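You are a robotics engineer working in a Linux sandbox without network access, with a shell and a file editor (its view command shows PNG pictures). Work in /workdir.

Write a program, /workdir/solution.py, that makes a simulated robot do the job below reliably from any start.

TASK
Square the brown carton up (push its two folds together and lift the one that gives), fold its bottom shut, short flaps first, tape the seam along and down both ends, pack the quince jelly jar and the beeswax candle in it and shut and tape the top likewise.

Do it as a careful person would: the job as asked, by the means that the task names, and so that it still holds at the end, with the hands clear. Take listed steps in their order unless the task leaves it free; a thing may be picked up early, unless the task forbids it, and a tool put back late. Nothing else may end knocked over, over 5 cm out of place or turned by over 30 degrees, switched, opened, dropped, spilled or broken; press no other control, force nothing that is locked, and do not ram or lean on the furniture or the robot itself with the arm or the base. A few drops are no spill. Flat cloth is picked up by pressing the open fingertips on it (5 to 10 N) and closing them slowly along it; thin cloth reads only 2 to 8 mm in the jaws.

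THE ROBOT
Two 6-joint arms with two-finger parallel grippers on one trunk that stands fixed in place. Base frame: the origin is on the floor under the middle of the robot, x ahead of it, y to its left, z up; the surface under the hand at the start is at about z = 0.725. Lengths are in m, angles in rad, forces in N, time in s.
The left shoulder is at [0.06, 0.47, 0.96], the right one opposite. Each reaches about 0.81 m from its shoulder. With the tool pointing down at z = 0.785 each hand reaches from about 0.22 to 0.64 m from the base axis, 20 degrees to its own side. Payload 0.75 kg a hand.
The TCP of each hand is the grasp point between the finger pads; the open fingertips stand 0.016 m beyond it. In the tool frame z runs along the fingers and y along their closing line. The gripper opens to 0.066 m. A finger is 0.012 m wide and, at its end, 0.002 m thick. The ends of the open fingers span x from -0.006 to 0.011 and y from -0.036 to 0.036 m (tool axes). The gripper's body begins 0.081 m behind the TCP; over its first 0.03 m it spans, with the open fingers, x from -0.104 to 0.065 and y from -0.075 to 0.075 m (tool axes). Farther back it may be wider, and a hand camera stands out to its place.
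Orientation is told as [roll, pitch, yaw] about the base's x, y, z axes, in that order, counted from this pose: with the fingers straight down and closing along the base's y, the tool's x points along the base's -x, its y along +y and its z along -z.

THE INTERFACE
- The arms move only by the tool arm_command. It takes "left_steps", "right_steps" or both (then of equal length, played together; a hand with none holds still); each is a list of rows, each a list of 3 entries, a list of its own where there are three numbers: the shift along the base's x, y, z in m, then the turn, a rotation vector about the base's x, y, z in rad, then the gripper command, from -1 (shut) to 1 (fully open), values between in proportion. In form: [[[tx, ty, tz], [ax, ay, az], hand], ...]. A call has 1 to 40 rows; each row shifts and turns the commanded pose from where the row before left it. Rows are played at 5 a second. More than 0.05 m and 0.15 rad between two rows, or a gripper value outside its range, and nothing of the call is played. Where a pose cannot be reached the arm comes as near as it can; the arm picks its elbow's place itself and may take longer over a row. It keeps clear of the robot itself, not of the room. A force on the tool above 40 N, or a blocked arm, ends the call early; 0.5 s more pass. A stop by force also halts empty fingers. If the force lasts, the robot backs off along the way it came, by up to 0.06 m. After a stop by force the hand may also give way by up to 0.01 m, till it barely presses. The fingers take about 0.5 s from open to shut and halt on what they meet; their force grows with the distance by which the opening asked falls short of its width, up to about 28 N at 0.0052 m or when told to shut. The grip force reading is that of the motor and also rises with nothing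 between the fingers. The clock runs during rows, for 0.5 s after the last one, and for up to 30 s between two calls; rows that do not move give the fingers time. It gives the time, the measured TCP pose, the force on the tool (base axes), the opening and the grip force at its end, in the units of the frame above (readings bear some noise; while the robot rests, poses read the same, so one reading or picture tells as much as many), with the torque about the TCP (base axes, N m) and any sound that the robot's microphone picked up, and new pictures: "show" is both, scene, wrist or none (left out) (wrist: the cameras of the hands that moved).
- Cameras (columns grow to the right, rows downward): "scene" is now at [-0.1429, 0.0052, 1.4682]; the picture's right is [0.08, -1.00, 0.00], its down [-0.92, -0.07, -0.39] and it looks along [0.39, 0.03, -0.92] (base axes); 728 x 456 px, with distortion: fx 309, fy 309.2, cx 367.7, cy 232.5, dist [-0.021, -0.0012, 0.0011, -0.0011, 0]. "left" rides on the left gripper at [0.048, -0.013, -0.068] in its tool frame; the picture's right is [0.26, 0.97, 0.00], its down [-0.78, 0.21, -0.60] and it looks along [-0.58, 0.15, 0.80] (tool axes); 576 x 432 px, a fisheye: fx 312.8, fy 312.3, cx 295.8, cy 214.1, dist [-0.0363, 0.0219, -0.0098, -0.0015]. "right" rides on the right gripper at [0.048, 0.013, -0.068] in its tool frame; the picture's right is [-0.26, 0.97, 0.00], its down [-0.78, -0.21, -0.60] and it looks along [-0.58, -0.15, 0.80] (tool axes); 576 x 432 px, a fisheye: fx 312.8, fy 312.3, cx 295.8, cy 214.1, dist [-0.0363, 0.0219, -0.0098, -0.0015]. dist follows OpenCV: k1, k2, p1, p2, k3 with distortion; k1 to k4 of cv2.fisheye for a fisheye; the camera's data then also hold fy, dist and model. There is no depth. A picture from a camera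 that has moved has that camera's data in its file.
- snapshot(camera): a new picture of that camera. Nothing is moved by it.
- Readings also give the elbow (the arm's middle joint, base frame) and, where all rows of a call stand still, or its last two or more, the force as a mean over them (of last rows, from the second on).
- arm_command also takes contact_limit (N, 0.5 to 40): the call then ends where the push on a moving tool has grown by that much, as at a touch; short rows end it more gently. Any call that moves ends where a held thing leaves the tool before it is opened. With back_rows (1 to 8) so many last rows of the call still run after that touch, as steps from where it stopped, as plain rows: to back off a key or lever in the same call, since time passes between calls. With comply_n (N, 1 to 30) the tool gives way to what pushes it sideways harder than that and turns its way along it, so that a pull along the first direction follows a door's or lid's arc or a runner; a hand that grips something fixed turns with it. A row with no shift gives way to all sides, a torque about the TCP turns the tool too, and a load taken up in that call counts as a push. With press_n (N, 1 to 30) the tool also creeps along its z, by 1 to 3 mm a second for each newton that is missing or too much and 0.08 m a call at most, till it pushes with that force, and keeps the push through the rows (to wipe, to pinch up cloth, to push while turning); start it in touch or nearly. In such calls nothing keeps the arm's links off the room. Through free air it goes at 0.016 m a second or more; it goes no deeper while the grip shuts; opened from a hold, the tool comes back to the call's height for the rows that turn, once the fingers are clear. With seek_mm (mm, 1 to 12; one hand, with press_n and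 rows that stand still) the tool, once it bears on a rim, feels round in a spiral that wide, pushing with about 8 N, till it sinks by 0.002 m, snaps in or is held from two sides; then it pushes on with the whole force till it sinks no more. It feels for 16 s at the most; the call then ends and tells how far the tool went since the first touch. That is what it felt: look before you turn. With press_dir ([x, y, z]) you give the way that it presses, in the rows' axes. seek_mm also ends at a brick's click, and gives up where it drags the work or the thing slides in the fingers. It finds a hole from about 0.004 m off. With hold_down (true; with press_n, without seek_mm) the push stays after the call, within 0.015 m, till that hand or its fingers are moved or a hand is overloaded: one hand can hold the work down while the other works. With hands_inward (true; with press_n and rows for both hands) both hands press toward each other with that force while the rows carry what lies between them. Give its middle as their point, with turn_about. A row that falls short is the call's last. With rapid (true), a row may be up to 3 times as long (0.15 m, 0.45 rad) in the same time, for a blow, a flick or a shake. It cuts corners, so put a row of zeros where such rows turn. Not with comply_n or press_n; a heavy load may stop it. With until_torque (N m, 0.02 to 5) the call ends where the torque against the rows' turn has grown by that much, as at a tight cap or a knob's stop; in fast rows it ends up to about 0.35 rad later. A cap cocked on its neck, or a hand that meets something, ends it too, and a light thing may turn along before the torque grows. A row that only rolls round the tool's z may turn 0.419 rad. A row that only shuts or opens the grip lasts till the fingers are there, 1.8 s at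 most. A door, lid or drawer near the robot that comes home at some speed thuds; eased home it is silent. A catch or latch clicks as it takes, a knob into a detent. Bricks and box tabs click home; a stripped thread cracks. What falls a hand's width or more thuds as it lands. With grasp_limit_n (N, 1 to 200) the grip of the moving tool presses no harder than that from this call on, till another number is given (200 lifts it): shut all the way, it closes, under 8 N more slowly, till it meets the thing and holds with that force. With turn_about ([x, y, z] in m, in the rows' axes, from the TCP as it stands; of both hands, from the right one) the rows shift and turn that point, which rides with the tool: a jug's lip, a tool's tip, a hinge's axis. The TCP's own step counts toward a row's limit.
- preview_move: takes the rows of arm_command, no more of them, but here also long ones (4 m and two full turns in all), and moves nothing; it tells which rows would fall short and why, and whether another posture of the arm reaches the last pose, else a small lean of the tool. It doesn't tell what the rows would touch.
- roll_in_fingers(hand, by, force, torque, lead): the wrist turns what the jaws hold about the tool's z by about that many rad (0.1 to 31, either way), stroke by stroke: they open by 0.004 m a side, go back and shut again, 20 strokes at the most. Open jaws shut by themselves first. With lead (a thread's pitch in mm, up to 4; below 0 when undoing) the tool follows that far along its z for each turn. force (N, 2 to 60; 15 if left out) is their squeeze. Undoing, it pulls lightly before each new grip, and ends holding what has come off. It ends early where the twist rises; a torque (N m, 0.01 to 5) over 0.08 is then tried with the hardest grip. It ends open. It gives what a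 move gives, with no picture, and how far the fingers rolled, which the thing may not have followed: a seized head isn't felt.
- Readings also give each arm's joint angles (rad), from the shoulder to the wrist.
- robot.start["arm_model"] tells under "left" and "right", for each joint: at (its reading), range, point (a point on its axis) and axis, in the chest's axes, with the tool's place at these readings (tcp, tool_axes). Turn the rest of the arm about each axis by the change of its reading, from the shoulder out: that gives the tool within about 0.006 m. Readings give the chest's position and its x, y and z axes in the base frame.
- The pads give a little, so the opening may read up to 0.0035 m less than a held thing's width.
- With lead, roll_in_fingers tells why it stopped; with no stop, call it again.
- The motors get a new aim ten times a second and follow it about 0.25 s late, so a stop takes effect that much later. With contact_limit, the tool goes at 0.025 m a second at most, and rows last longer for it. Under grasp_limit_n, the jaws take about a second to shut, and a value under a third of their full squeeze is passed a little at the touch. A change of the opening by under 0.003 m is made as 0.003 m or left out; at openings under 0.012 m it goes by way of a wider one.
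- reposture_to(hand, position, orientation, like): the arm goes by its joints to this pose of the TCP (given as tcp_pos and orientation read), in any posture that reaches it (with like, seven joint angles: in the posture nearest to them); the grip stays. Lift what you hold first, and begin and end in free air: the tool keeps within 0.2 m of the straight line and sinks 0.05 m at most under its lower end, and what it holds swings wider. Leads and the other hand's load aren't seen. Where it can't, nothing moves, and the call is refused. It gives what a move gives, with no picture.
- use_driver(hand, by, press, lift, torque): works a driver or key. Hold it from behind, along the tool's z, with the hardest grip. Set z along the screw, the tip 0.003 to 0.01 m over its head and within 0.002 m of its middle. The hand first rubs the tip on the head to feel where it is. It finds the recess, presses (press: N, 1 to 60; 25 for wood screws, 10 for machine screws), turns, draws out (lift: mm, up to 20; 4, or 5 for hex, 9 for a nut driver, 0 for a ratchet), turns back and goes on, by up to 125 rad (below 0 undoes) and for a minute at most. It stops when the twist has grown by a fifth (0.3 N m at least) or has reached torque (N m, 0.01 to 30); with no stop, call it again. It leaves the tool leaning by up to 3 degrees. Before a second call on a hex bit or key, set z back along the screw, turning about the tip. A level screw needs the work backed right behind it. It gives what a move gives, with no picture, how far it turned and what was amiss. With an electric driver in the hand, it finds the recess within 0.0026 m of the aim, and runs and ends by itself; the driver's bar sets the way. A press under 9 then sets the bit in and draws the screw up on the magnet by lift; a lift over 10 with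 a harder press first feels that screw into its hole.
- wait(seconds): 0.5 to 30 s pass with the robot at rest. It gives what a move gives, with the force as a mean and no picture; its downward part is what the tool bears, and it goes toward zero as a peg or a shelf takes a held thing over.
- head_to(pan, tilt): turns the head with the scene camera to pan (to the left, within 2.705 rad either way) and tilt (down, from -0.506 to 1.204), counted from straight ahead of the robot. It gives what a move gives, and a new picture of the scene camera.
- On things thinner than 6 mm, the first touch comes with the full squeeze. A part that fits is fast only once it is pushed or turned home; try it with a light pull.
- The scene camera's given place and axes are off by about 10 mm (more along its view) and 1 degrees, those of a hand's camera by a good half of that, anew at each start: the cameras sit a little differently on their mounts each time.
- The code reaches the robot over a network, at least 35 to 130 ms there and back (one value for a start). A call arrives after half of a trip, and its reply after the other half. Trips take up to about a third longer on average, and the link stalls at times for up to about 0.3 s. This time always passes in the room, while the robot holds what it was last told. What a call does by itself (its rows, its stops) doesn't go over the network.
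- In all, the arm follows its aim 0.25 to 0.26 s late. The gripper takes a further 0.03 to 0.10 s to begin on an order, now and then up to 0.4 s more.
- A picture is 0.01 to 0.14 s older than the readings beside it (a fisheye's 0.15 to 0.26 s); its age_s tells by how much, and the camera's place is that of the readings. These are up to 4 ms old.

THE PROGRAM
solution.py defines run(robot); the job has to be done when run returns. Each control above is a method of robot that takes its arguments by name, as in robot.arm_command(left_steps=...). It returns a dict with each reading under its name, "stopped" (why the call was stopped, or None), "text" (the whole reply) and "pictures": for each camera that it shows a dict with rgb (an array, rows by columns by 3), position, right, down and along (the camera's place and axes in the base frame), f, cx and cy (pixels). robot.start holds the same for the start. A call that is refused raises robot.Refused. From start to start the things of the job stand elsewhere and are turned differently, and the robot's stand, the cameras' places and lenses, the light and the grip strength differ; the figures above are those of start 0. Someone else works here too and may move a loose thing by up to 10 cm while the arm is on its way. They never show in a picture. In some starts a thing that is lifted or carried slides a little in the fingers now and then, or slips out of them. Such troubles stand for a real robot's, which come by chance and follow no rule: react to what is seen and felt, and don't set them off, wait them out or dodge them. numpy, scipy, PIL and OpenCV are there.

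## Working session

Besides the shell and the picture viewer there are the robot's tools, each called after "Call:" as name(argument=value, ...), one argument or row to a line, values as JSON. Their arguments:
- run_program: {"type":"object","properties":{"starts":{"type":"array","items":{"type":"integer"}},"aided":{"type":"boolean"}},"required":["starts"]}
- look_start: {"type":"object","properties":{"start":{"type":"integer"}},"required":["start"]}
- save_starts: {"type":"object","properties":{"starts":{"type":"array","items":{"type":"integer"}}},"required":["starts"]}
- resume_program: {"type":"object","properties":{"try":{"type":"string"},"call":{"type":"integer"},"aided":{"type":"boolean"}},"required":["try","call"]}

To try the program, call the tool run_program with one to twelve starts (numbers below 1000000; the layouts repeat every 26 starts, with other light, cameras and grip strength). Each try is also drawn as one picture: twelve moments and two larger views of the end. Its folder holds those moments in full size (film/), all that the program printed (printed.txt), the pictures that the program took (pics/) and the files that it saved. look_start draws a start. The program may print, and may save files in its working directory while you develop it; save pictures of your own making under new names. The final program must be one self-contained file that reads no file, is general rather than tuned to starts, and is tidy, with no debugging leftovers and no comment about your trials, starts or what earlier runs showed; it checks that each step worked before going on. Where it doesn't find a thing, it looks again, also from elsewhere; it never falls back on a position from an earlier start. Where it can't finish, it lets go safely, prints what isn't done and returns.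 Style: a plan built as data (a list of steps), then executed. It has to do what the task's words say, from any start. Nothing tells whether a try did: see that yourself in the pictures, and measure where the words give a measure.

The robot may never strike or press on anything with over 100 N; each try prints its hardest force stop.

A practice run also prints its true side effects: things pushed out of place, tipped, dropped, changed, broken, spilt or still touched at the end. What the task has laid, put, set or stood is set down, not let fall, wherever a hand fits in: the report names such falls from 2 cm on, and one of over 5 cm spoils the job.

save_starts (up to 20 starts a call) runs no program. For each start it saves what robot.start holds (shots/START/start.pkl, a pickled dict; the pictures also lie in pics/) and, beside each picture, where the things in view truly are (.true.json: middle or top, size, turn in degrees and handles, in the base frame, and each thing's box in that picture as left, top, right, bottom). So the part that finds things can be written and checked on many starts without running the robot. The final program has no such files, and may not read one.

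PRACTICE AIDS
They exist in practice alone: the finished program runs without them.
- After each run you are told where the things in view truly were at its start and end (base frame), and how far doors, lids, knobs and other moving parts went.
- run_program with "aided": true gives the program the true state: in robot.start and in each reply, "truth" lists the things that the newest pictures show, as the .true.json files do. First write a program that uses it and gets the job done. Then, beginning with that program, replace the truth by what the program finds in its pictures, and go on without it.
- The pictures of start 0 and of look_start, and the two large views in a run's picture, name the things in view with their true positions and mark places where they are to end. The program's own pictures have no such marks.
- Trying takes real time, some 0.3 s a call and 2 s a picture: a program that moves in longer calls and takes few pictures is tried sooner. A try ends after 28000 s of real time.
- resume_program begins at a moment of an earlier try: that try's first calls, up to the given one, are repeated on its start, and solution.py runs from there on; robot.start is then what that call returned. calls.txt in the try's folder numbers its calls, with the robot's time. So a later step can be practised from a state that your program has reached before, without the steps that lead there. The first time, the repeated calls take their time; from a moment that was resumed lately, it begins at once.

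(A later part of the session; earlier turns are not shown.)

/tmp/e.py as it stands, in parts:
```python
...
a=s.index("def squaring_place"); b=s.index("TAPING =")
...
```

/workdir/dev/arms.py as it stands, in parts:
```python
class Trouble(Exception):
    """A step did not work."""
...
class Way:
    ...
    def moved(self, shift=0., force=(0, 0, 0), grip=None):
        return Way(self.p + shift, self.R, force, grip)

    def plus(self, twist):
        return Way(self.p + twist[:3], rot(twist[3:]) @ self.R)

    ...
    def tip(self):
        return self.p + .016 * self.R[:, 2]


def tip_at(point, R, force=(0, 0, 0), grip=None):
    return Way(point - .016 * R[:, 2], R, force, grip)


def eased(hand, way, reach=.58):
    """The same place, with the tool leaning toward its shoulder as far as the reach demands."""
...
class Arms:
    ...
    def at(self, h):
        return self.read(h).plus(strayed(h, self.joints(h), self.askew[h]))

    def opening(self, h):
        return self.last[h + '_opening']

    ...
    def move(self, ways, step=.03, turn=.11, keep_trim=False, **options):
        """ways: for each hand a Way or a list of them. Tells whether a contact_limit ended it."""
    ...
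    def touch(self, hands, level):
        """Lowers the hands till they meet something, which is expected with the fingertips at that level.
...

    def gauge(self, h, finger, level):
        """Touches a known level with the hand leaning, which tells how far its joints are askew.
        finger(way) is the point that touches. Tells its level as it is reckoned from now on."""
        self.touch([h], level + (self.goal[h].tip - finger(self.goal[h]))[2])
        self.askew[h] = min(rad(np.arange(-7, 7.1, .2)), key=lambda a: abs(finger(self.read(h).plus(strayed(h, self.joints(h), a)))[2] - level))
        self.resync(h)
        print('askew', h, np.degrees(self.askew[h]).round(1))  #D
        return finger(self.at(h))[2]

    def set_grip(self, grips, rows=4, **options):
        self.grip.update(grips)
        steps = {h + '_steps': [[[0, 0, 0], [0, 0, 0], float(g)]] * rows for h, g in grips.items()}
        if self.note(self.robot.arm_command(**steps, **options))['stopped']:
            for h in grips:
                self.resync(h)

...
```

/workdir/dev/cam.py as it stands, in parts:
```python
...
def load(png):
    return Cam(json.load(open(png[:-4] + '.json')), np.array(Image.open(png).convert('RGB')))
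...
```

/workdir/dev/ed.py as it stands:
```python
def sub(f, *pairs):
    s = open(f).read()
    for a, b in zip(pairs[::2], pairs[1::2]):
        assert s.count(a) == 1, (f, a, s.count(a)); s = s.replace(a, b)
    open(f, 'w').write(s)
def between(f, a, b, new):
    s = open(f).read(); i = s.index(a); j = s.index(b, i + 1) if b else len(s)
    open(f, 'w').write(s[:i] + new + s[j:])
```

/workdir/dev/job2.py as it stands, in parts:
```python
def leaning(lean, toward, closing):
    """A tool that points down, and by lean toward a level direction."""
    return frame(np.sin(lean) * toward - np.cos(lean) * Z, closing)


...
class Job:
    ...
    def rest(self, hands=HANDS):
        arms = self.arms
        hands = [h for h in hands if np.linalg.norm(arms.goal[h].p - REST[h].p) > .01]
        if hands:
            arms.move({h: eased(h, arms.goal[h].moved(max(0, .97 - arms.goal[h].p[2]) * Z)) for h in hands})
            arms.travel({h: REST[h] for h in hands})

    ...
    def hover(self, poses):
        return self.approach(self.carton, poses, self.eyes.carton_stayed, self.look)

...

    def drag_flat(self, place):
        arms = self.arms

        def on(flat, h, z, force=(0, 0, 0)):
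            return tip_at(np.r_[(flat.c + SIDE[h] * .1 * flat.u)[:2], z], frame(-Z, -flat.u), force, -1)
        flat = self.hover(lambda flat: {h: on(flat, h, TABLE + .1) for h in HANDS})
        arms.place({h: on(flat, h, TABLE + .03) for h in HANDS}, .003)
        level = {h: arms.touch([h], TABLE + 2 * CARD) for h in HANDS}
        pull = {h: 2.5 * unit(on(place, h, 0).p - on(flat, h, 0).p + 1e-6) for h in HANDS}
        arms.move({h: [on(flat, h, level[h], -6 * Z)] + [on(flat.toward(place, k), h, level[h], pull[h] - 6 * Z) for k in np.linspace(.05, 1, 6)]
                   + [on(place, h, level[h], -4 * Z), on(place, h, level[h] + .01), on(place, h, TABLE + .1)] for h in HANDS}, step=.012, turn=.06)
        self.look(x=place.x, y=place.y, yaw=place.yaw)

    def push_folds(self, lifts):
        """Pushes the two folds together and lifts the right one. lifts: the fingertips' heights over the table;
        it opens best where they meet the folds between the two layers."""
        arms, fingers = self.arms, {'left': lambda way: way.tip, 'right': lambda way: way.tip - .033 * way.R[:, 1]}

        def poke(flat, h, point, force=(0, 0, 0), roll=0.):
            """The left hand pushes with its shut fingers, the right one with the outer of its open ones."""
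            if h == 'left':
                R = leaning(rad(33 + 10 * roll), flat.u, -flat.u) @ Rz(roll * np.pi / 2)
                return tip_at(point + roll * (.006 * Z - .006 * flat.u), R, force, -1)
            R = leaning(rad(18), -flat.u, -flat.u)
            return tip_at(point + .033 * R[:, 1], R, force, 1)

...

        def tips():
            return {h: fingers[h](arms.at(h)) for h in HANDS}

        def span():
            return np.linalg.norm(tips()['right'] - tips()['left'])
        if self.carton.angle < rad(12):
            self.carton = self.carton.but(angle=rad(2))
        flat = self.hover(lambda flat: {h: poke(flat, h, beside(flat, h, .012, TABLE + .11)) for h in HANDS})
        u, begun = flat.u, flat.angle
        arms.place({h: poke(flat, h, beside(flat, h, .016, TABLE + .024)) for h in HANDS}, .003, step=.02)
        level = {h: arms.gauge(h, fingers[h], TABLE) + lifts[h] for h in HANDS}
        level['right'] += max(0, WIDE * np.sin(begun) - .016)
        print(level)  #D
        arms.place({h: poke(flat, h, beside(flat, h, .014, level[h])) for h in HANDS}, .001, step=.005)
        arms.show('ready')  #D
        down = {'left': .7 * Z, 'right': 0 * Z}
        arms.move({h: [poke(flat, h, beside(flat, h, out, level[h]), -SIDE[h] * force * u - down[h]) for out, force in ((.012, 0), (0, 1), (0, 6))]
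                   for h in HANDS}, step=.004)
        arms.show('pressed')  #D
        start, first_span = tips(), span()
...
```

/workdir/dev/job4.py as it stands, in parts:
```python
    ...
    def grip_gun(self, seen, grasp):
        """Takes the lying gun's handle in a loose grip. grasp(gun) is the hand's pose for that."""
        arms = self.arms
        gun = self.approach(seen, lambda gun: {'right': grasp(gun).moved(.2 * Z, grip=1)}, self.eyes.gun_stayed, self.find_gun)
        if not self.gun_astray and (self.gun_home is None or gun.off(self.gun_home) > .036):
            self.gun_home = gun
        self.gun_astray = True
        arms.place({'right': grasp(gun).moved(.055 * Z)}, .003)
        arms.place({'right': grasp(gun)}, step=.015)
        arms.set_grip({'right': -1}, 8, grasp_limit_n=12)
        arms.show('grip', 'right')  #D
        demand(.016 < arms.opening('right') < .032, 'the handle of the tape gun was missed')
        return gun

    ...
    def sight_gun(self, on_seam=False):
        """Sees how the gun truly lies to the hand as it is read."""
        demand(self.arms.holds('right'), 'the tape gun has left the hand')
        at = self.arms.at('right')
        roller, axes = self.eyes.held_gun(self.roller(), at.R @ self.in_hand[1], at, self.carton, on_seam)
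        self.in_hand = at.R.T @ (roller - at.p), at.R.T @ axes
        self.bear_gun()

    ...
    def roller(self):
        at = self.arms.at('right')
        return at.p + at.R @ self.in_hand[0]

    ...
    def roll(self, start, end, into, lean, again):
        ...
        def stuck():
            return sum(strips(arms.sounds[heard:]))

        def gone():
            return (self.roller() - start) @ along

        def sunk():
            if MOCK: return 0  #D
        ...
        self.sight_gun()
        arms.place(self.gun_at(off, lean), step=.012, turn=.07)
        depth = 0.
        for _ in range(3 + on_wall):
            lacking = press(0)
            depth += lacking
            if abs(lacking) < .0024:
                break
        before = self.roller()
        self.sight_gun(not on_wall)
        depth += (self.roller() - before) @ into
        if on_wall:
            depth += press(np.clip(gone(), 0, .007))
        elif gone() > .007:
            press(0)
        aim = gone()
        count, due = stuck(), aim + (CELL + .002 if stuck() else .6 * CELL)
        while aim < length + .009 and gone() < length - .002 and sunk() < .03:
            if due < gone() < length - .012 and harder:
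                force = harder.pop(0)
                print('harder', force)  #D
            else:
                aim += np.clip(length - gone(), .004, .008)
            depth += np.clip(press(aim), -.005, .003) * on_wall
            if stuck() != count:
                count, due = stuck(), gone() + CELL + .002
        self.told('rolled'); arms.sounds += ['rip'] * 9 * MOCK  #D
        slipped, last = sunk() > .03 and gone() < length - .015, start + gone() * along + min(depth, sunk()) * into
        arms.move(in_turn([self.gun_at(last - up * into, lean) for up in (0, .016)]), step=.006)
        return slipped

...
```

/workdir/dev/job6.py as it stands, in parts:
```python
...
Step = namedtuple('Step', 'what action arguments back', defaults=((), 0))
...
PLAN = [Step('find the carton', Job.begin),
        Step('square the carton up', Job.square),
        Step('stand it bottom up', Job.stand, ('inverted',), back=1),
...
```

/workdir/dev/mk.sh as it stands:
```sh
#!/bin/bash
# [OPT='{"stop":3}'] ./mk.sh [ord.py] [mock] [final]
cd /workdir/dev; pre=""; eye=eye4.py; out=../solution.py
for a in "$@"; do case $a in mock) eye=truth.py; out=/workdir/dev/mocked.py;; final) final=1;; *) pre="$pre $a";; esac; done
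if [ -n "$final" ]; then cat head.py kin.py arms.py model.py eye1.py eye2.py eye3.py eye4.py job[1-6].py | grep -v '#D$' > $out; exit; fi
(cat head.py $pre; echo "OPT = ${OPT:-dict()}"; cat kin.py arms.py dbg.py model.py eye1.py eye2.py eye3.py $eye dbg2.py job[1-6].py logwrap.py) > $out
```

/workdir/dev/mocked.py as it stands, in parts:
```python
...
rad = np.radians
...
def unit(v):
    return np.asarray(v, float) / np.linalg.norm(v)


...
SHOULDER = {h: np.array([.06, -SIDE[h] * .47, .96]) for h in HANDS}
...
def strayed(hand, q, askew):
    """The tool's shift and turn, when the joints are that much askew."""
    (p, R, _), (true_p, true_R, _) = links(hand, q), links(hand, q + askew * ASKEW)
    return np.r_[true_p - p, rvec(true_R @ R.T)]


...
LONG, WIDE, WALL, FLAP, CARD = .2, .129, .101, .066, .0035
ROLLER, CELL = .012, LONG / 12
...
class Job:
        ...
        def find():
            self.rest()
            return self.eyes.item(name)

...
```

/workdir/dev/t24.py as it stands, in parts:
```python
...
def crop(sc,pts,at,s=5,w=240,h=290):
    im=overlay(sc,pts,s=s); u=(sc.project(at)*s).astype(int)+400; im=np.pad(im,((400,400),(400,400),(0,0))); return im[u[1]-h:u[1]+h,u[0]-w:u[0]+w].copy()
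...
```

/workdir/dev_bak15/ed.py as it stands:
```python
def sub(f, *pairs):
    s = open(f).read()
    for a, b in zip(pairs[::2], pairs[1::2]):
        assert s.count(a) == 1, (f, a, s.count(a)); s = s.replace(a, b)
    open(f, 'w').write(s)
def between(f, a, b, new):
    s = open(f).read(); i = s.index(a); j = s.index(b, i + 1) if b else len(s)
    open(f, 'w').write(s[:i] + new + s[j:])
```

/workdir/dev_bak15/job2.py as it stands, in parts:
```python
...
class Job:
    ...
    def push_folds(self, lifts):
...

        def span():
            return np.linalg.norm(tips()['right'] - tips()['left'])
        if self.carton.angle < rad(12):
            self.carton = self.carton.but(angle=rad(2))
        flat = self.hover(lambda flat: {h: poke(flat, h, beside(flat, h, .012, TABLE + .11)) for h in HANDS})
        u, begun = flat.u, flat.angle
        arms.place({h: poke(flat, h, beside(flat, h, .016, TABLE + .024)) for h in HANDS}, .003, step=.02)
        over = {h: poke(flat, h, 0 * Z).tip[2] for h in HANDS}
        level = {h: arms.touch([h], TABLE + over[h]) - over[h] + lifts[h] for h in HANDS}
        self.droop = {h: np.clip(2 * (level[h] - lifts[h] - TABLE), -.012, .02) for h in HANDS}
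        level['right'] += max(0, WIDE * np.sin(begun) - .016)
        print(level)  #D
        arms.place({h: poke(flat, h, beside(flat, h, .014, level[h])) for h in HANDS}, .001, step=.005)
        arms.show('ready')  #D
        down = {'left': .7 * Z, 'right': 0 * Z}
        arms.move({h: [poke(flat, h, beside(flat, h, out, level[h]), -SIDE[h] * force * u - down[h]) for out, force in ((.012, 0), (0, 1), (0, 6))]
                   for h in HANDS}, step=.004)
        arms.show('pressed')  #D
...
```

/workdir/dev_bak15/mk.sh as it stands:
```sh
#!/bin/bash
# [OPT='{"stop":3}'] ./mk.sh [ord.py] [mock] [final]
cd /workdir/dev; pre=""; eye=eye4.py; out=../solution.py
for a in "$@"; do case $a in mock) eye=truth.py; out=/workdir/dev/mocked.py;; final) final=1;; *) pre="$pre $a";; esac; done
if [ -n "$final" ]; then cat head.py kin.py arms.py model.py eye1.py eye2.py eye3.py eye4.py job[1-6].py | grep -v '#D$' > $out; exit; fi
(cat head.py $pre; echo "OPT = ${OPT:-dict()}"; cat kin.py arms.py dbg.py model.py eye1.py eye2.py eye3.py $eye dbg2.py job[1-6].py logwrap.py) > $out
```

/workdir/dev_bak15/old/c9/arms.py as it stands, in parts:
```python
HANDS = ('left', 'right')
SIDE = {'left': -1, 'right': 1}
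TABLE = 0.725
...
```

```bash
cd /workdir/dev && awk '/STEP 15/,/STEP 16/' ../runs/095_start19/log.txt | cut -c1-170 | head -30; grep -a -B1 -A5 "askew right" ../runs/095_start19/log.txt | cut -c1-170
```

```text
==== STEP 15 lay_down t 539.8
   TRUE wall 87 b[104 105 91 91] t[0 ? -0 1] ton [0.377, -0.003, 0.841] y-86.0 t90
   stayed? 2 mm q 1.98
lowered l t 549.0 p [0.366 0.127 0.836] e [-0.  1.  3.] [ 0.  1. -0.] F [-1.2, 1.7, 1.0] op 0.066
lowered r t 549.0 p [ 0.378 -0.135  0.835] e [0. 0. 2.] [-1. -0.  0.] F [-2.0, -1.0, 1.9] op 0.0658
{'left': 0.0, 'right': 0.0}
clamped 55 35 l t 551.3 p [0.357 0.106 0.84 ] e [ -9. -14.   6.] [ 0.  0. -3.] F [-1.2, 1.5, 0.4] op 0.066
clamped 55 35 r t 551.3 p [ 0.367 -0.115  0.839] e [-10.  16.   5.] [-0. -1.  3.] F [-1.0, -2.6, 1.6] op 0.0658
clamped 35 22 l t 552.7 p [0.363 0.093 0.839] e [-4. -7.  6.] [ 0.  0. -1.] F [-2.4, 9.3, 4.1] op 0.066
clamped 35 22 r t 552.7 p [ 0.372 -0.102  0.838] e [-4.  8.  5.] [-0. -1.  1.] F [-2.0, -8.8, 3.2] op 0.0648
clamped 22 21 l t 554.0 p [0.373 0.092 0.838] e [6. 4. 5.] [0. 0. 1.] F [-3.3, 14.9, 7.8] op 0.066
clamped 22 21 r t 554.0 p [ 0.381 -0.101  0.838] e [ 6. -4.  4.] [ 0. -1. -2.] F [-3.3, -17.0, 5.5] op 0.0636
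carried 25 l t 558.7 p [0.383 0.099 0.912] e [ 5.  6. -4.] [1. 1. 2.] F [0.5, 12.0, -2.7] op 0.066
carried 25 r t 558.7 p [ 0.387 -0.103  0.914] e [ 4. -3. -2.] [-2. -1. -0.] F [-0.4, -11.1, -1.9] op 0.0641
carried 29 l t 561.8 p [0.412 0.107 0.925] e [ 6.  8. -4.] [1. 1. 1.] F [-1.5, 13.4, -2.4] op 0.066
carried 29 r t 561.8 p [ 0.41  -0.103  0.928] e [ 1. -1. -1.] [-1. -1.  1.] F [-3.3, -13.9, 0.4] op 0.0643
carried 29 l t 564.8 p [0.446 0.105 0.891] e [-1. -0. -2.] [2. 1. 1.] F [-4.0, 12.6, 0.6] op 0.066
carried 29 r t 564.8 p [ 0.449 -0.105  0.894] e [2. 1. 1.] [-1. -1. -0.] F [-3.3, -11.1, 2.9] op 0.0648
set l t 566.7 p [0.452 0.097 0.893] e [ 5. -8. 35.] [-1.  1.  4.] F [1.5, 8.7, 33.2] op 0.065
set r t 566.7 p [ 0.466 -0.118  0.875] e [ 19. -13.  16.] [ 1. -2. -2.] F [2.9, -17.3, 15.7] op 0.0648
   seen carton lying [ 0.433 -0.007] yaw -99 angle 93 [-0.  0. -0.] q 1.90 err [-1.  0.  1. -0.]
   TRUE wall 87 b[103 ? ? ?] t[0 0 -1 ?] ton [0.434, -0.004, 0.86] y-100.0 t180
==== STEP 16 stand t 576.8
   STOP stopped in row 8 (right hand): the force on the tool changed by as much as was asked; the commanded pose now l
askew right -3.6
{'left': np.float64(0.7266253263005329), 'right': np.float64(0.7320208976109197)}
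ready l t 55.2 p [0.392 0.155 0.74 ] e [-1.  0. -0.] [ 0.  0. -0.] F [1.2, -1.4, -2.0] op 0.0
ready r t 55.2 p [ 0.323 -0.177  0.758] e [1. 0. 0.] [ 0. -0. -0.] F [2.2, 2.8, -1.3] op 0.066
pressed l t 57.4 p [0.391 0.142 0.739] e [ 1.  1. -2.] [ 0. -0.  0.] F [-0.2, 5.1, 1.1] op 0.0
pressed r t 57.4 p [ 0.326 -0.163  0.757] e [ 0.  0. -0.] [-0. -0.  0.] F [-2.7, -6.1, 1.9] op 0.066
```

```bash
cd /workdir/dev && cat > t54.py <<'E'
import pickle, sys, glob, numpy as np
L = pickle.load(open(glob.glob('../runs/' + sys.argv[1])[0] + '/log.pkl', 'rb'))
for i, (n, kw, r) in enumerate(L):
    if float(sys.argv[2]) < r.get('clock', 0) < float(sys.argv[3]):
        print(i, n[:4], r['clock'], len(kw.get('right_steps', [])), r.get('right_tcp_pos'), r.get('right_ft_force'), r.get('heard'))
E
python3 t54.py 095_start21 853 886; python3 - <<'E'
import pickle
L = pickle.load(open('/workdir/runs/095_start21/log.pkl', 'rb'))
print([r['text'][r['text'].find('heard') - 20:][:200] for n, kw, r in L if r.get('heard')][:2])
E
```

```text
509 arm_ 854.2 0 [0.4547, -0.0671, 1.0711] [-0.4, 0.2, -5.8] None
510 arm_ 855.0 1 [0.4547, -0.0671, 1.0711] [0.2, 1.1, -5.5] None
511 arm_ 855.9 1 [0.4546, -0.0669, 1.0673] [2.6, 3.1, -4.6] None
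513 arm_ 857.2 1 [0.4517, -0.0658, 1.0684] [-3.0, -2.6, -5.5] None
514 arm_ 858.8 5 [0.4543, -0.0652, 1.057] [-0.2, 1.3, 10.3] None
516 arm_ 860.8 4 [0.4457, -0.0639, 1.0557] [2.7, 1.6, 4.7] None
517 arm_ 862.0 3 [0.4398, -0.0605, 1.0552] [3.3, 2.0, 3.8] None
518 arm_ 863.2 3 [0.4337, -0.0565, 1.0546] [2.6, 1.4, 3.5] None
519 arm_ 864.2 2 [0.4324, -0.056, 1.0544] [3.2, 2.7, 5.5] None
520 arm_ 865.2 2 [0.4311, -0.0563, 1.0543] [1.0, 0.8, 7.3] None
521 arm_ 866.2 2 [0.4307, -0.0563, 1.0543] [2.0, 1.5, 10.0] None
522 arm_ 867.5 3 [0.4265, -0.0537, 1.0533] [2.5, 0.2, 5.6] None
523 arm_ 868.7 3 [0.4216, -0.0501, 1.0527] [1.9, 0.1, 7.1] rip
524 arm_ 869.9 3 [0.4146, -0.0449, 1.0524] [1.2, 1.4, 6.6] None
525 arm_ 871.1 3 [0.4079, -0.0402, 1.0521] [-0.1, -1.9, 5.5] rip
526 arm_ 872.3 3 [0.4026, -0.0339, 1.051] [-0.6, -2.1, 7.1] None
527 arm_ 873.6 3 [0.3968, -0.0275, 1.0491] [-1.4, -1.5, 9.0] None
528 arm_ 874.8 3 [0.3909, -0.0231, 1.0468] [0.5, -2.2, 6.8] None
529 arm_ 876.0 3 [0.3844, -0.0186, 1.0448] [-0.5, -1.8, 7.8] None
530 arm_ 877.2 3 [0.3787, -0.0149, 1.0441] [0.4, -1.5, 5.9] rip
531 arm_ 878.5 3 [0.3716, -0.0101, 1.0431] [0.5, -3.1, 6.2] None
532 arm_ 879.7 3 [0.3656, -0.0054, 1.0426] [0.1, -3.0, 6.7] None
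533 arm_ 880.9 3 [0.3589, -0.0004, 1.0421] [0.3, -3.2, 7.0] rip
534 arm_ 882.1 3 [0.3503, 0.0056, 1.0411] [0.4, -2.5, 5.7] None
535 arm_ 884.5 9 [0.36, 0.0005, 1.0626] [0.3, 0.8, -7.2] rip
536 wait 885.7 0 [0.36, 0.0006, 1.0627] [-0.2, 1.5, -6.4] None
[' tilt: [0.0, 0.951]\nheard: rip', ' tilt: [0.0, 0.951]\nheard: rip']
```

```bash
cd /workdir/dev && python3 - <<'E'
import glob
from PIL import Image
ims = []
for s in (21, 19, 2, 15):
    f = sorted(glob.glob(f'../runs/095_start{s}/pics/*_scene.png'))[-1]
    ims.append(Image.open(f).crop((330, 160, 450, 270)).resize((480, 440), Image.LANCZOS))
o = Image.new('RGB', (960, 880))
for i, im in enumerate(ims): o.paste(im, (480 * (i % 2), 440 * (i // 2)))
o.save('/workdir/v/a.png')
E
python3 tt.py 095_start21 857 886 | cut -c1-120
```

```text
858.8 al  -45 sd -3 z  14 lean 14 roll -1 tw  3 jaw -1 pry -3 sw 41 Fu -0.2 Fz 13.8 op 21.8 L  0 box 423 -53 -37  
860.8 al  -44 sd -4 z  13 lean 16 roll -0 tw  4 jaw -2 pry -3 sw 42 Fu  1.1 Fz 10.4 op 21.8 L -1 box 423 -53 -37  
862.0 al  -39 sd -3 z  14 lean 16 roll -0 tw  3 jaw -1 pry -3 sw 42 Fu  1.4 Fz 11.8 op 21.8 L -0 box 423 -53 -37  
863.2 al  -32 sd -4 z  14 lean 16 roll -0 tw  3 jaw -1 pry -3 sw 42 Fu  1.5 Fz 11.7 op 21.8 L -0 box 423 -53 -37  
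864.2 al  -31 sd -4 z  14 lean 16 roll -0 tw  3 jaw -1 pry -3 sw 42 Fu  1.3 Fz 13.2 op 21.8 L  1 box 423 -53 -37  
865.2 al  -32 sd -5 z  13 lean 17 roll -0 tw  3 jaw -1 pry -3 sw 42 Fu  1.4 Fz 15.3 op 21.8 L -0 box 423 -53 -37  
866.2 al  -33 sd -5 z  13 lean 17 roll  0 tw  4 jaw -2 pry -4 sw 42 Fu  1.5 Fz 16.2 op 21.8 L  0 box 423 -53 -37  
867.5 al  -30 sd -6 z  14 lean 18 roll -0 tw  2 jaw  0 pry -4 sw 42 Fu  2.1 Fz 14.0 op 21.8 L  0 box 423 -53 -37  
868.7 al  -26 sd -6 z  14 lean 18 roll -0 tw  2 jaw -1 pry -4 sw 42 Fu  2.3 Fz 15.7 op 21.8 L  0 box 423 -53 -37 rip 
869.9 al  -16 sd -6 z  14 lean 18 roll -0 tw  3 jaw -1 pry -4 sw 42 Fu  1.4 Fz 14.0 op 21.8 L -0 box 423 -53 -37  
871.1 al   -8 sd -5 z  14 lean 18 roll -0 tw  2 jaw  0 pry -4 sw 42 Fu  1.8 Fz 12.2 op 21.8 L -1 box 423 -53 -37 rip 
872.3 al   -5 sd -5 z  14 lean 19 roll -1 tw  4 jaw -2 pry -5 sw 42 Fu  2.0 Fz 13.8 op 21.9 L -0 box 423 -53 -37  
873.6 al   -4 sd -4 z  14 lean 21 roll -1 tw  3 jaw -1 pry -6 sw 42 Fu  1.8 Fz 14.9 op 22.3 L  0 box 423 -53 -37  
874.8 al   -4 sd -4 z  14 lean 23 roll -1 tw  2 jaw  0 pry -8 sw 42 Fu  3.0 Fz 14.6 op 22.8 L -0 box 423 -53 -37  
876.0 al   -1 sd -5 z  13 lean 25 roll -1 tw  4 jaw -1 pry-10 sw 41 Fu  2.4 Fz 13.4 op 23.3 L -1 box 423 -53 -37  
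877.2 al    4 sd -5 z  14 lean 25 roll -1 tw  3 jaw -1 pry-10 sw 41 Fu  2.8 Fz 13.1 op 23.3 L  0 box 423 -53 -37 rip 
878.5 al   12 sd -5 z  14 lean 25 roll -1 tw  4 jaw -1 pry-10 sw 41 Fu  3.3 Fz 13.7 op 23.1 L -1 box 423 -53 -37  
879.7 al   17 sd -6 z  14 lean 26 roll -2 tw  4 jaw -1 pry-11 sw 41 Fu  3.3 Fz 13.7 op 23.1 L -1 box 423 -53 -37  
880.9 al   25 sd -7 z  14 lean 26 roll -2 tw  4 jaw -1 pry-11 sw 41 Fu  3.3 Fz 13.4 op 23.3 L -1 box 423 -53 -37 rip 
882.1 al   34 sd-11 z  14 lean 26 roll -3 tw  4 jaw -2 pry-11 sw 40 Fu  3.0 Fz 12.4 op 23.3 L -1 box 423 -53 -37  
884.5 al   60 sd -9 z  27 lean 16 roll -4 tw  2 jaw -0 pry -3 sw 40 Fu -0.3 Fz -2.5 op 21.8 L -0 box 423 -53 -37 rip 
```

View /workdir/v/a.png

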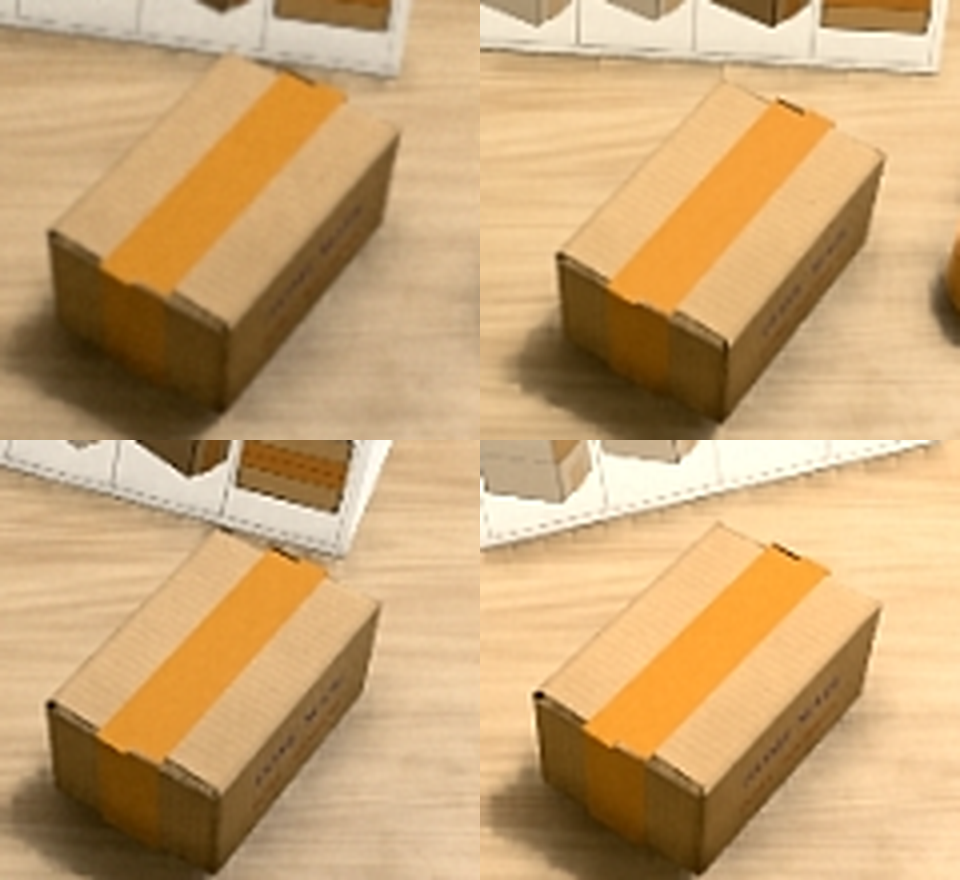

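```bash
cd /workdir/dev && cat tc.py | tail -12; python3 tc.py 095_start19 545 570 | cut -c1-170;  awk '/STEP 15/,/STEP 16/' ../runs/095_start15/log.txt | grep -a "^set\|^lowered\|TRUE" | cut -c1-130; python3 tc.py 095_start15 505 530 | cut -c1-170
```

```text
for n, kw, r in L:
    if not r.get('truth') or 'right_tcp_pos' not in r or not float(sys.argv[2]) <= r['clock'] <= float(sys.argv[3]): continue
    T = {t['name'].replace('brown carton ', ''): t for t in r['truth']}; c = true_carton(T)
    e = 'top' if c and c.stance == 'upright' else 'bottom'
    fl = ' '.join('%3.0f' % T[f'{k} {e} flap']['now'] if f'{k} {e} flap' in T else '  ?' for k in ('left', 'right', 'front', 'back'))
    if not c: print(r['clock'], 'tilted', T.get('brown carton', {}).get('tilt'), fl); continue
    o = '%5.1f box %3.0f %3.0f %3.0f %3.0f t%d [%s]' % (r['clock'], c.x * 1e3, c.y * 1e3, np.degrees(c.yaw), np.degrees(c.angle), T['brown carton']['tilt'], fl)
    A = np.array([c.u, np.cross(c.t, c.u), c.t])
    for h in HANDS:
        R = Rot.from_euler('xyz', r[h + '_orientation']).as_matrix() @ DOWNWARD
        o += ' %s %4.0f%4.0f%4.0f F%3.0f%3.0f%3.0f' % (h[0].upper(), *A @ (r[h + '_tcp_pos'] + .016 * R[:, 2] - c.top) * 1e3, *A @ r[h + '_ft_force'])
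    print(o, r.get('heard') or '', (r.get('stopped') or '')[:30])
545.3 box 443  -3 -87  87 t90 [104 105  91  91] L -137-107   5 F  1  0  1 R  151-100   2 F -0  0  1  
546.9 box 443  -3 -87  87 t90 [104 105  91  91] L -121 -93 -43 F -1 -0  1 R  138 -83 -43 F  1 -1  1  
547.7 box 443  -3 -87  87 t90 [104 105  91  91] L -121 -92 -48 F -3 -0  1 R  136 -82 -49 F  1 -1  1  
549.0 box 443  -3 -87  87 t90 [104 105  91  91] L -120 -62 -63 F -2 -1  1 R  139 -51 -64 F  1 -2  2  
549.8 box 443  -3 -87  87 t90 [104 105  91  91] L -119 -62 -63 F -2 -1  2 R  139 -51 -64 F  1 -1  1  
551.3 box 441   8 -89  87 t90 [104 105  91  91] L  -85 -75 -58 F -2 -1  0 R  131 -52 -60 F  3 -1  2  
552.7 box 451  18 -92  87 t90 [104 104  91  91] L  -60 -82 -59 F -9 -3  4 R  130 -52 -61 F  9 -2  3  
554.0 box 460  18 -91  87 t90 [104 104  91  91] L  -60 -79 -60 F-15 -4  8 R  130 -53 -62 F 17 -3  6  
555.4 box 457  17 -92  87 t96 [104 104  91  91] L  -60 -80 -46 F -5  1 -4 R  129 -51 -47 F  6  1 -2  
558.7 tilted 149 104 104  91  91
561.8 tilted 168 103 104  91  91
564.8 tilted 150 103 104  91  91
566.7 tilted 150 103 104  91  91
569.3 box 433  -7 -100  93 t180 [103 104  91  91] L -133  99 -12 F  2 -0 -4 R  116 112 -61 F -2 -0 -4  
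   TRUE wall 87 b[103 104 91 91] t[0 ? 1 1] ton [0.372, -0.001, 0.841] y-87.0 t90
lowered l t 496.4 p [0.361 0.127 0.835] e [-1.  2.  1.] [ 0.  1. -1.] F [-1.7, 1.2, 1.3] op 0.0661
lowered r t 496.4 p [ 0.38  -0.138  0.834] e [-0. -2.  1.] [-0. -0. -0.] F [-1.1, -2.3, 0.8] op 0.0658
set l t 515.0 p [0.448 0.082 0.863] e [1. 2. 4.] [1. 1. 2.] F [-1.1, 8.9, 7.9] op 0.0661
set r t 515.0 p [ 0.448 -0.079  0.863] e [1. 1. 4.] [-1. -0. -1.] F [-0.7, -8.5, 6.5] op 0.0661
   TRUE wall 87 b[103 ? ? ?] t[0 0 -1 ?] ton [0.443, 0.0, 0.86] y-87.0 t180
507.1 tilted 151 103 104  91  91
510.2 box 420   0 -86  93 t176 [103 104  91  91] L  -73 124 -38 F-10 -0  2 R   75 119 -34 F 10 -1  4  
513.2 tilted 162 103 104  91  91
515.0 box 449   3 -89  93 t180 [103 104  91  91] L  -72  65 -46 F -9  8  1 R   76  57 -41 F  8  6  1  
517.6 box 443  -3 -87  93 t180 [103 103  91  91] L -107 108 -33 F  3 -1 -3 R  101 100 -22 F -3 -1 -5  
518.6 box 443  -3 -87  93 t180 [103 103  91  91] L -107 167 -35 F  1 -2  1 R  100 159 -23 F -0 -1 -1  
522.3 box 443  -3 -87  93 t180 [103 103   ?   ?] L -422 181  24 F  1  0 -3 R  413 177  61 F -0  0 -3  
525.2 box 443  -3 -87  93 t180 [103   ?   ?   ?] L -423 181  24 F  0 -0 -3 R  414 176  62 F -1  0 -3  
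529.0 box 443  -3 -87  93 t180 [103   ?  91  91] L -104 103  97 F -2  0  1 R  108 106  88 F  3  0  2  
```

```bash
cd /workdir/dev && python3 - <<'E'
from ed import *
between('arms.py', '    def gauge(self', '    def set_grip(self', '''    def gauge(self, h, ways, level):
        """Touches one level with the hand leaning two ways, and corrects askew till the touches agree."""
        def feel(way):
            self.move({h: [way.moved(.02 * Z), way]})
            met = self.touch([h], level)
            rise = (self.at(h).plus(strayed(h, self.q[h], .01)).tip[2] - met) / .01
            print('felt %.1f' % ((met - level) * 1e3))  #D
            self.move({h: way.moved(.02 * Z)})
            return np.array([met, rise])
        for _ in range(4):
            step, slope = feel(ways[0]) - feel(ways[1])
            self.askew[h] = np.clip(self.askew[h] - step / slope, -.16, .16)
            print('>> askew', h, np.degrees(self.askew[h]).round(1))  #D
            if abs(step) < .003:
                return
        raise Trouble(f'the touches of the {h} hand do not agree')

''')
sub('job2.py', '''        def tips():
            return {h: fingers[h](arms.at(h)) for h in HANDS}
''', '''        def tips():
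            return {h: arms.at(h).tip - (h == 'right') * .033 * arms.at(h).R[:, 1] for h in HANDS}
''', '''        arms, fingers = self.arms, {'left': lambda way: way.tip, 'right': lambda way: way.tip - .033 * way.R[:, 1]}
''', '''        arms = self.arms
''',
'''        level = {h: arms.gauge(h, fingers[h], TABLE) + lifts[h] for h in HANDS}
''', '''        over = {h: poke(flat, h, 0 * Z).tip[2] for h in HANDS}
        level = {h: arms.touch([h], TABLE + over[h]) - over[h] + lifts[h] for h in HANDS}
''',
'''    def drag_flat(self''', '''    def gauge(self, h):
        """Feels on the flat carton how far a hand is turned from its reading."""
        def over(flat, lean, up):
            spot = flat.c + SIDE[h] * .03 * flat.u + up * Z
            across = unit(np.cross(Z, spot - SHOULDER[h]))
            return eased(h, tip_at(spot, leaning(rad(lean), across, across), grip=-1))
        flat = self.hover(lambda flat: {h: over(flat, 0, .12)})
        self.arms.gauge(h, [over(flat, lean, .024) for lean in (28, -28)], TABLE + 2 * CARD)
        self.rest()

    def drag_flat(self''')
sub('job6.py', "        Step('square the carton up'", "        *(Step(f'gauge the {h} hand', Job.gauge, (h,)) for h in HANDS),\n        Step('square the carton up'")
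sub('job4.py', '''            return (self.roller() - start) @ along

        def sunk''', '''            """The roller trails the hand as far as the gun pries the jaws open."""
            return (self.roller() - start) @ along - trailing()

        def sunk''',
'''        def gone():
            """The roller trails the hand as far as the gun pries the jaws open."""
''', '''        def trailing():
            """How far the roller has fallen back, as the gun's handle pries the jaws apart."""
            return 0 if on_wall else 16 * np.cos(rad(lean)) * np.clip(arms.opening('right') - jaws, 0, .002)

        def gone():
''',
'''        before = self.roller()
        self.sight_gun(not on_wall)''', '''        before, jaws = self.roller(), arms.opening('right')
        self.sight_gun(not on_wall)''',
'''        count, due = stuck(), aim + (CELL + .002 if stuck() else .6 * CELL)
        while aim < length + .009 and''', '''        silence = CELL + (.002 if on_wall else .008)
        count, due = stuck(), aim + (silence if stuck() or not on_wall else .6 * CELL)
        while aim < length + .009 + trailing() and''',
"count, due = stuck(), gone() + CELL + .002", "count, due = stuck(), gone() + silence")
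E
grep -n "def between" -B2 -A6 ed.py; grep -n "def set_grip" -B4 arms.py;  ./mk.sh mock; for s in 22 21 19; do NEAR=.012 python3 mock.py ../shots/$s 2>&1 | awk '/STEP 1 /,/STEP 3 /' | cut -c1-160; done; python3 mock.py ../shots/7 | tail -1
```

```text
4-        assert s.count(a) == 1, (f, a, s.count(a)); s = s.replace(a, b)
5-    open(f, 'w').write(s)
6:def between(f, a, b, new):
7-    s = open(f).read(); i = s.index(a); j = s.index(b, i + 1) if b else len(s)
8-    open(f, 'w').write(s[:i] + new + s[j:])
212-            if abs(step) < .003:
213-                return
214-        raise Trouble(f'the touches of the {h} hand do not agree')
215-
216:    def set_grip(self, grips, rows=4, **options):
==== STEP 1 gauge t 4.8
   STOP touch
felt -6.7
   STOP touch
felt -6.7
>> askew left 0.0
==== STEP 2 gauge t 23.3
   STOP touch
felt -6.9
   STOP touch
felt -6.8
>> askew right 0.0
==== STEP 3 square t 42.6
==== STEP 1 gauge t 4.2
   STOP touch
felt -6.8
   STOP touch
felt -6.8
>> askew left 0.0
==== STEP 2 gauge t 23.5
   STOP touch
felt -6.5
   ## near feel:295 {'right-board': -0.0}
   ## near touch:285 {'right-board': -0.0}
   STOP touch
felt -6.5
   ## near feel:299 {'right-board': -0.001}
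>> askew right 0.0
==== STEP 3 square t 42.0
==== STEP 1 gauge t 4.2
   STOP touch
felt -6.9
   STOP touch
felt -6.8
>> askew left -0.0
==== STEP 2 gauge t 23.3
   STOP touch
felt -6.5
   STOP touch
felt -6.6
>> askew right -0.0
==== STEP 3 square t 41.6
Done.
```

```bash
cd /workdir/dev && python3 - <<'E'
from ed import *
sub('job2.py', "spot = flat.c + SIDE[h] * .03 * flat.u + up * Z", "spot = flat.c + [np.clip(.39 - flat.x, -.07, .07), -SIDE[h] * .03, up]")
E
OPT='{"stop":3}' ./mk.sh mock; for s in $(seq 0 25); do NEAR=.02 python3 mock.py ../shots/$s 2>&1 | grep -a "near\|Setb\|Error" | sed "s/^/$s/" | head -3; done; OPT='{"stop":3}' ./mk.sh
```

```text
0   ## near touch:285 {'left-limit': 0.011}
0   ## near touch:285 {'left-limit': 0.011}
2   ## near touch:285 {'left-limit': 0.012}
2   ## near touch:285 {'left-limit': 0.012}
4   ## near touch:285 {'left-limit': 0.015}
4   ## near touch:285 {'left-limit': 0.015}
6   ## near touch:285 {'left-limit': 0.017}
6   ## near touch:285 {'left-limit': 0.017}
7   ## near touch:285 {'left-limit': 0.02}
7   ## near touch:285 {'left-limit': 0.02}
10   ## near touch:285 {'left-limit': 0.012}
10   ## near touch:285 {'left-limit': 0.012}
11   ## near touch:285 {'left-limit': 0.012}
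11   ## near touch:285 {'left-limit': 0.012}
12   ## near touch:285 {'left-limit': 0.013}
12   ## near touch:285 {'left-limit': 0.013}
13   ## near touch:285 {'left-limit': 0.017}
13   ## near touch:285 {'left-limit': 0.017}
14   ## near touch:285 {'left-limit': 0.012}
14   ## near touch:285 {'left-limit': 0.012}
15   ## near touch:285 {'left-limit': 0.011}
15   ## near touch:285 {'left-limit': 0.011}
16   ## near touch:285 {'left-limit': 0.013}
16   ## near touch:285 {'left-limit': 0.013}
18   ## near touch:285 {'left-limit': 0.014}
18   ## near touch:285 {'left-limit': 0.014}
19   ## near touch:285 {'left-limit': 0.011}
19   ## near touch:285 {'left-limit': 0.011}
21   ## near touch:285 {'left-limit': 0.011}
21   ## near touch:285 {'left-limit': 0.011}
23   ## near touch:285 {'left-limit': 0.013}
23   ## near touch:285 {'left-limit': 0.013}
25   ## near touch:285 {'left-limit': 0.011}
25   ## near touch:285 {'left-limit': 0.011}
```

```bash
cd /workdir/dev && python3 - <<'E'
from ed import *
sub('job2.py', "-SIDE[h] * .03, up]", ".02 - SIDE[h] * .05, up]")
E
OPT='{"stop":3}' ./mk.sh mock; for s in $(seq 0 25); do NEAR=.02 python3 mock.py ../shots/$s 2>&1 | grep -a "near\|Setb\|Error" | sed "s/^/$s/" | head -1; done; OPT='{"stop":3}' ./mk.sh
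```

```text
0   ## near touch:285 {'left-limit': 0.017}
23   ## near touch:285 {'left-limit': 0.02}
25   ## near touch:285 {'left-limit': 0.018}
```

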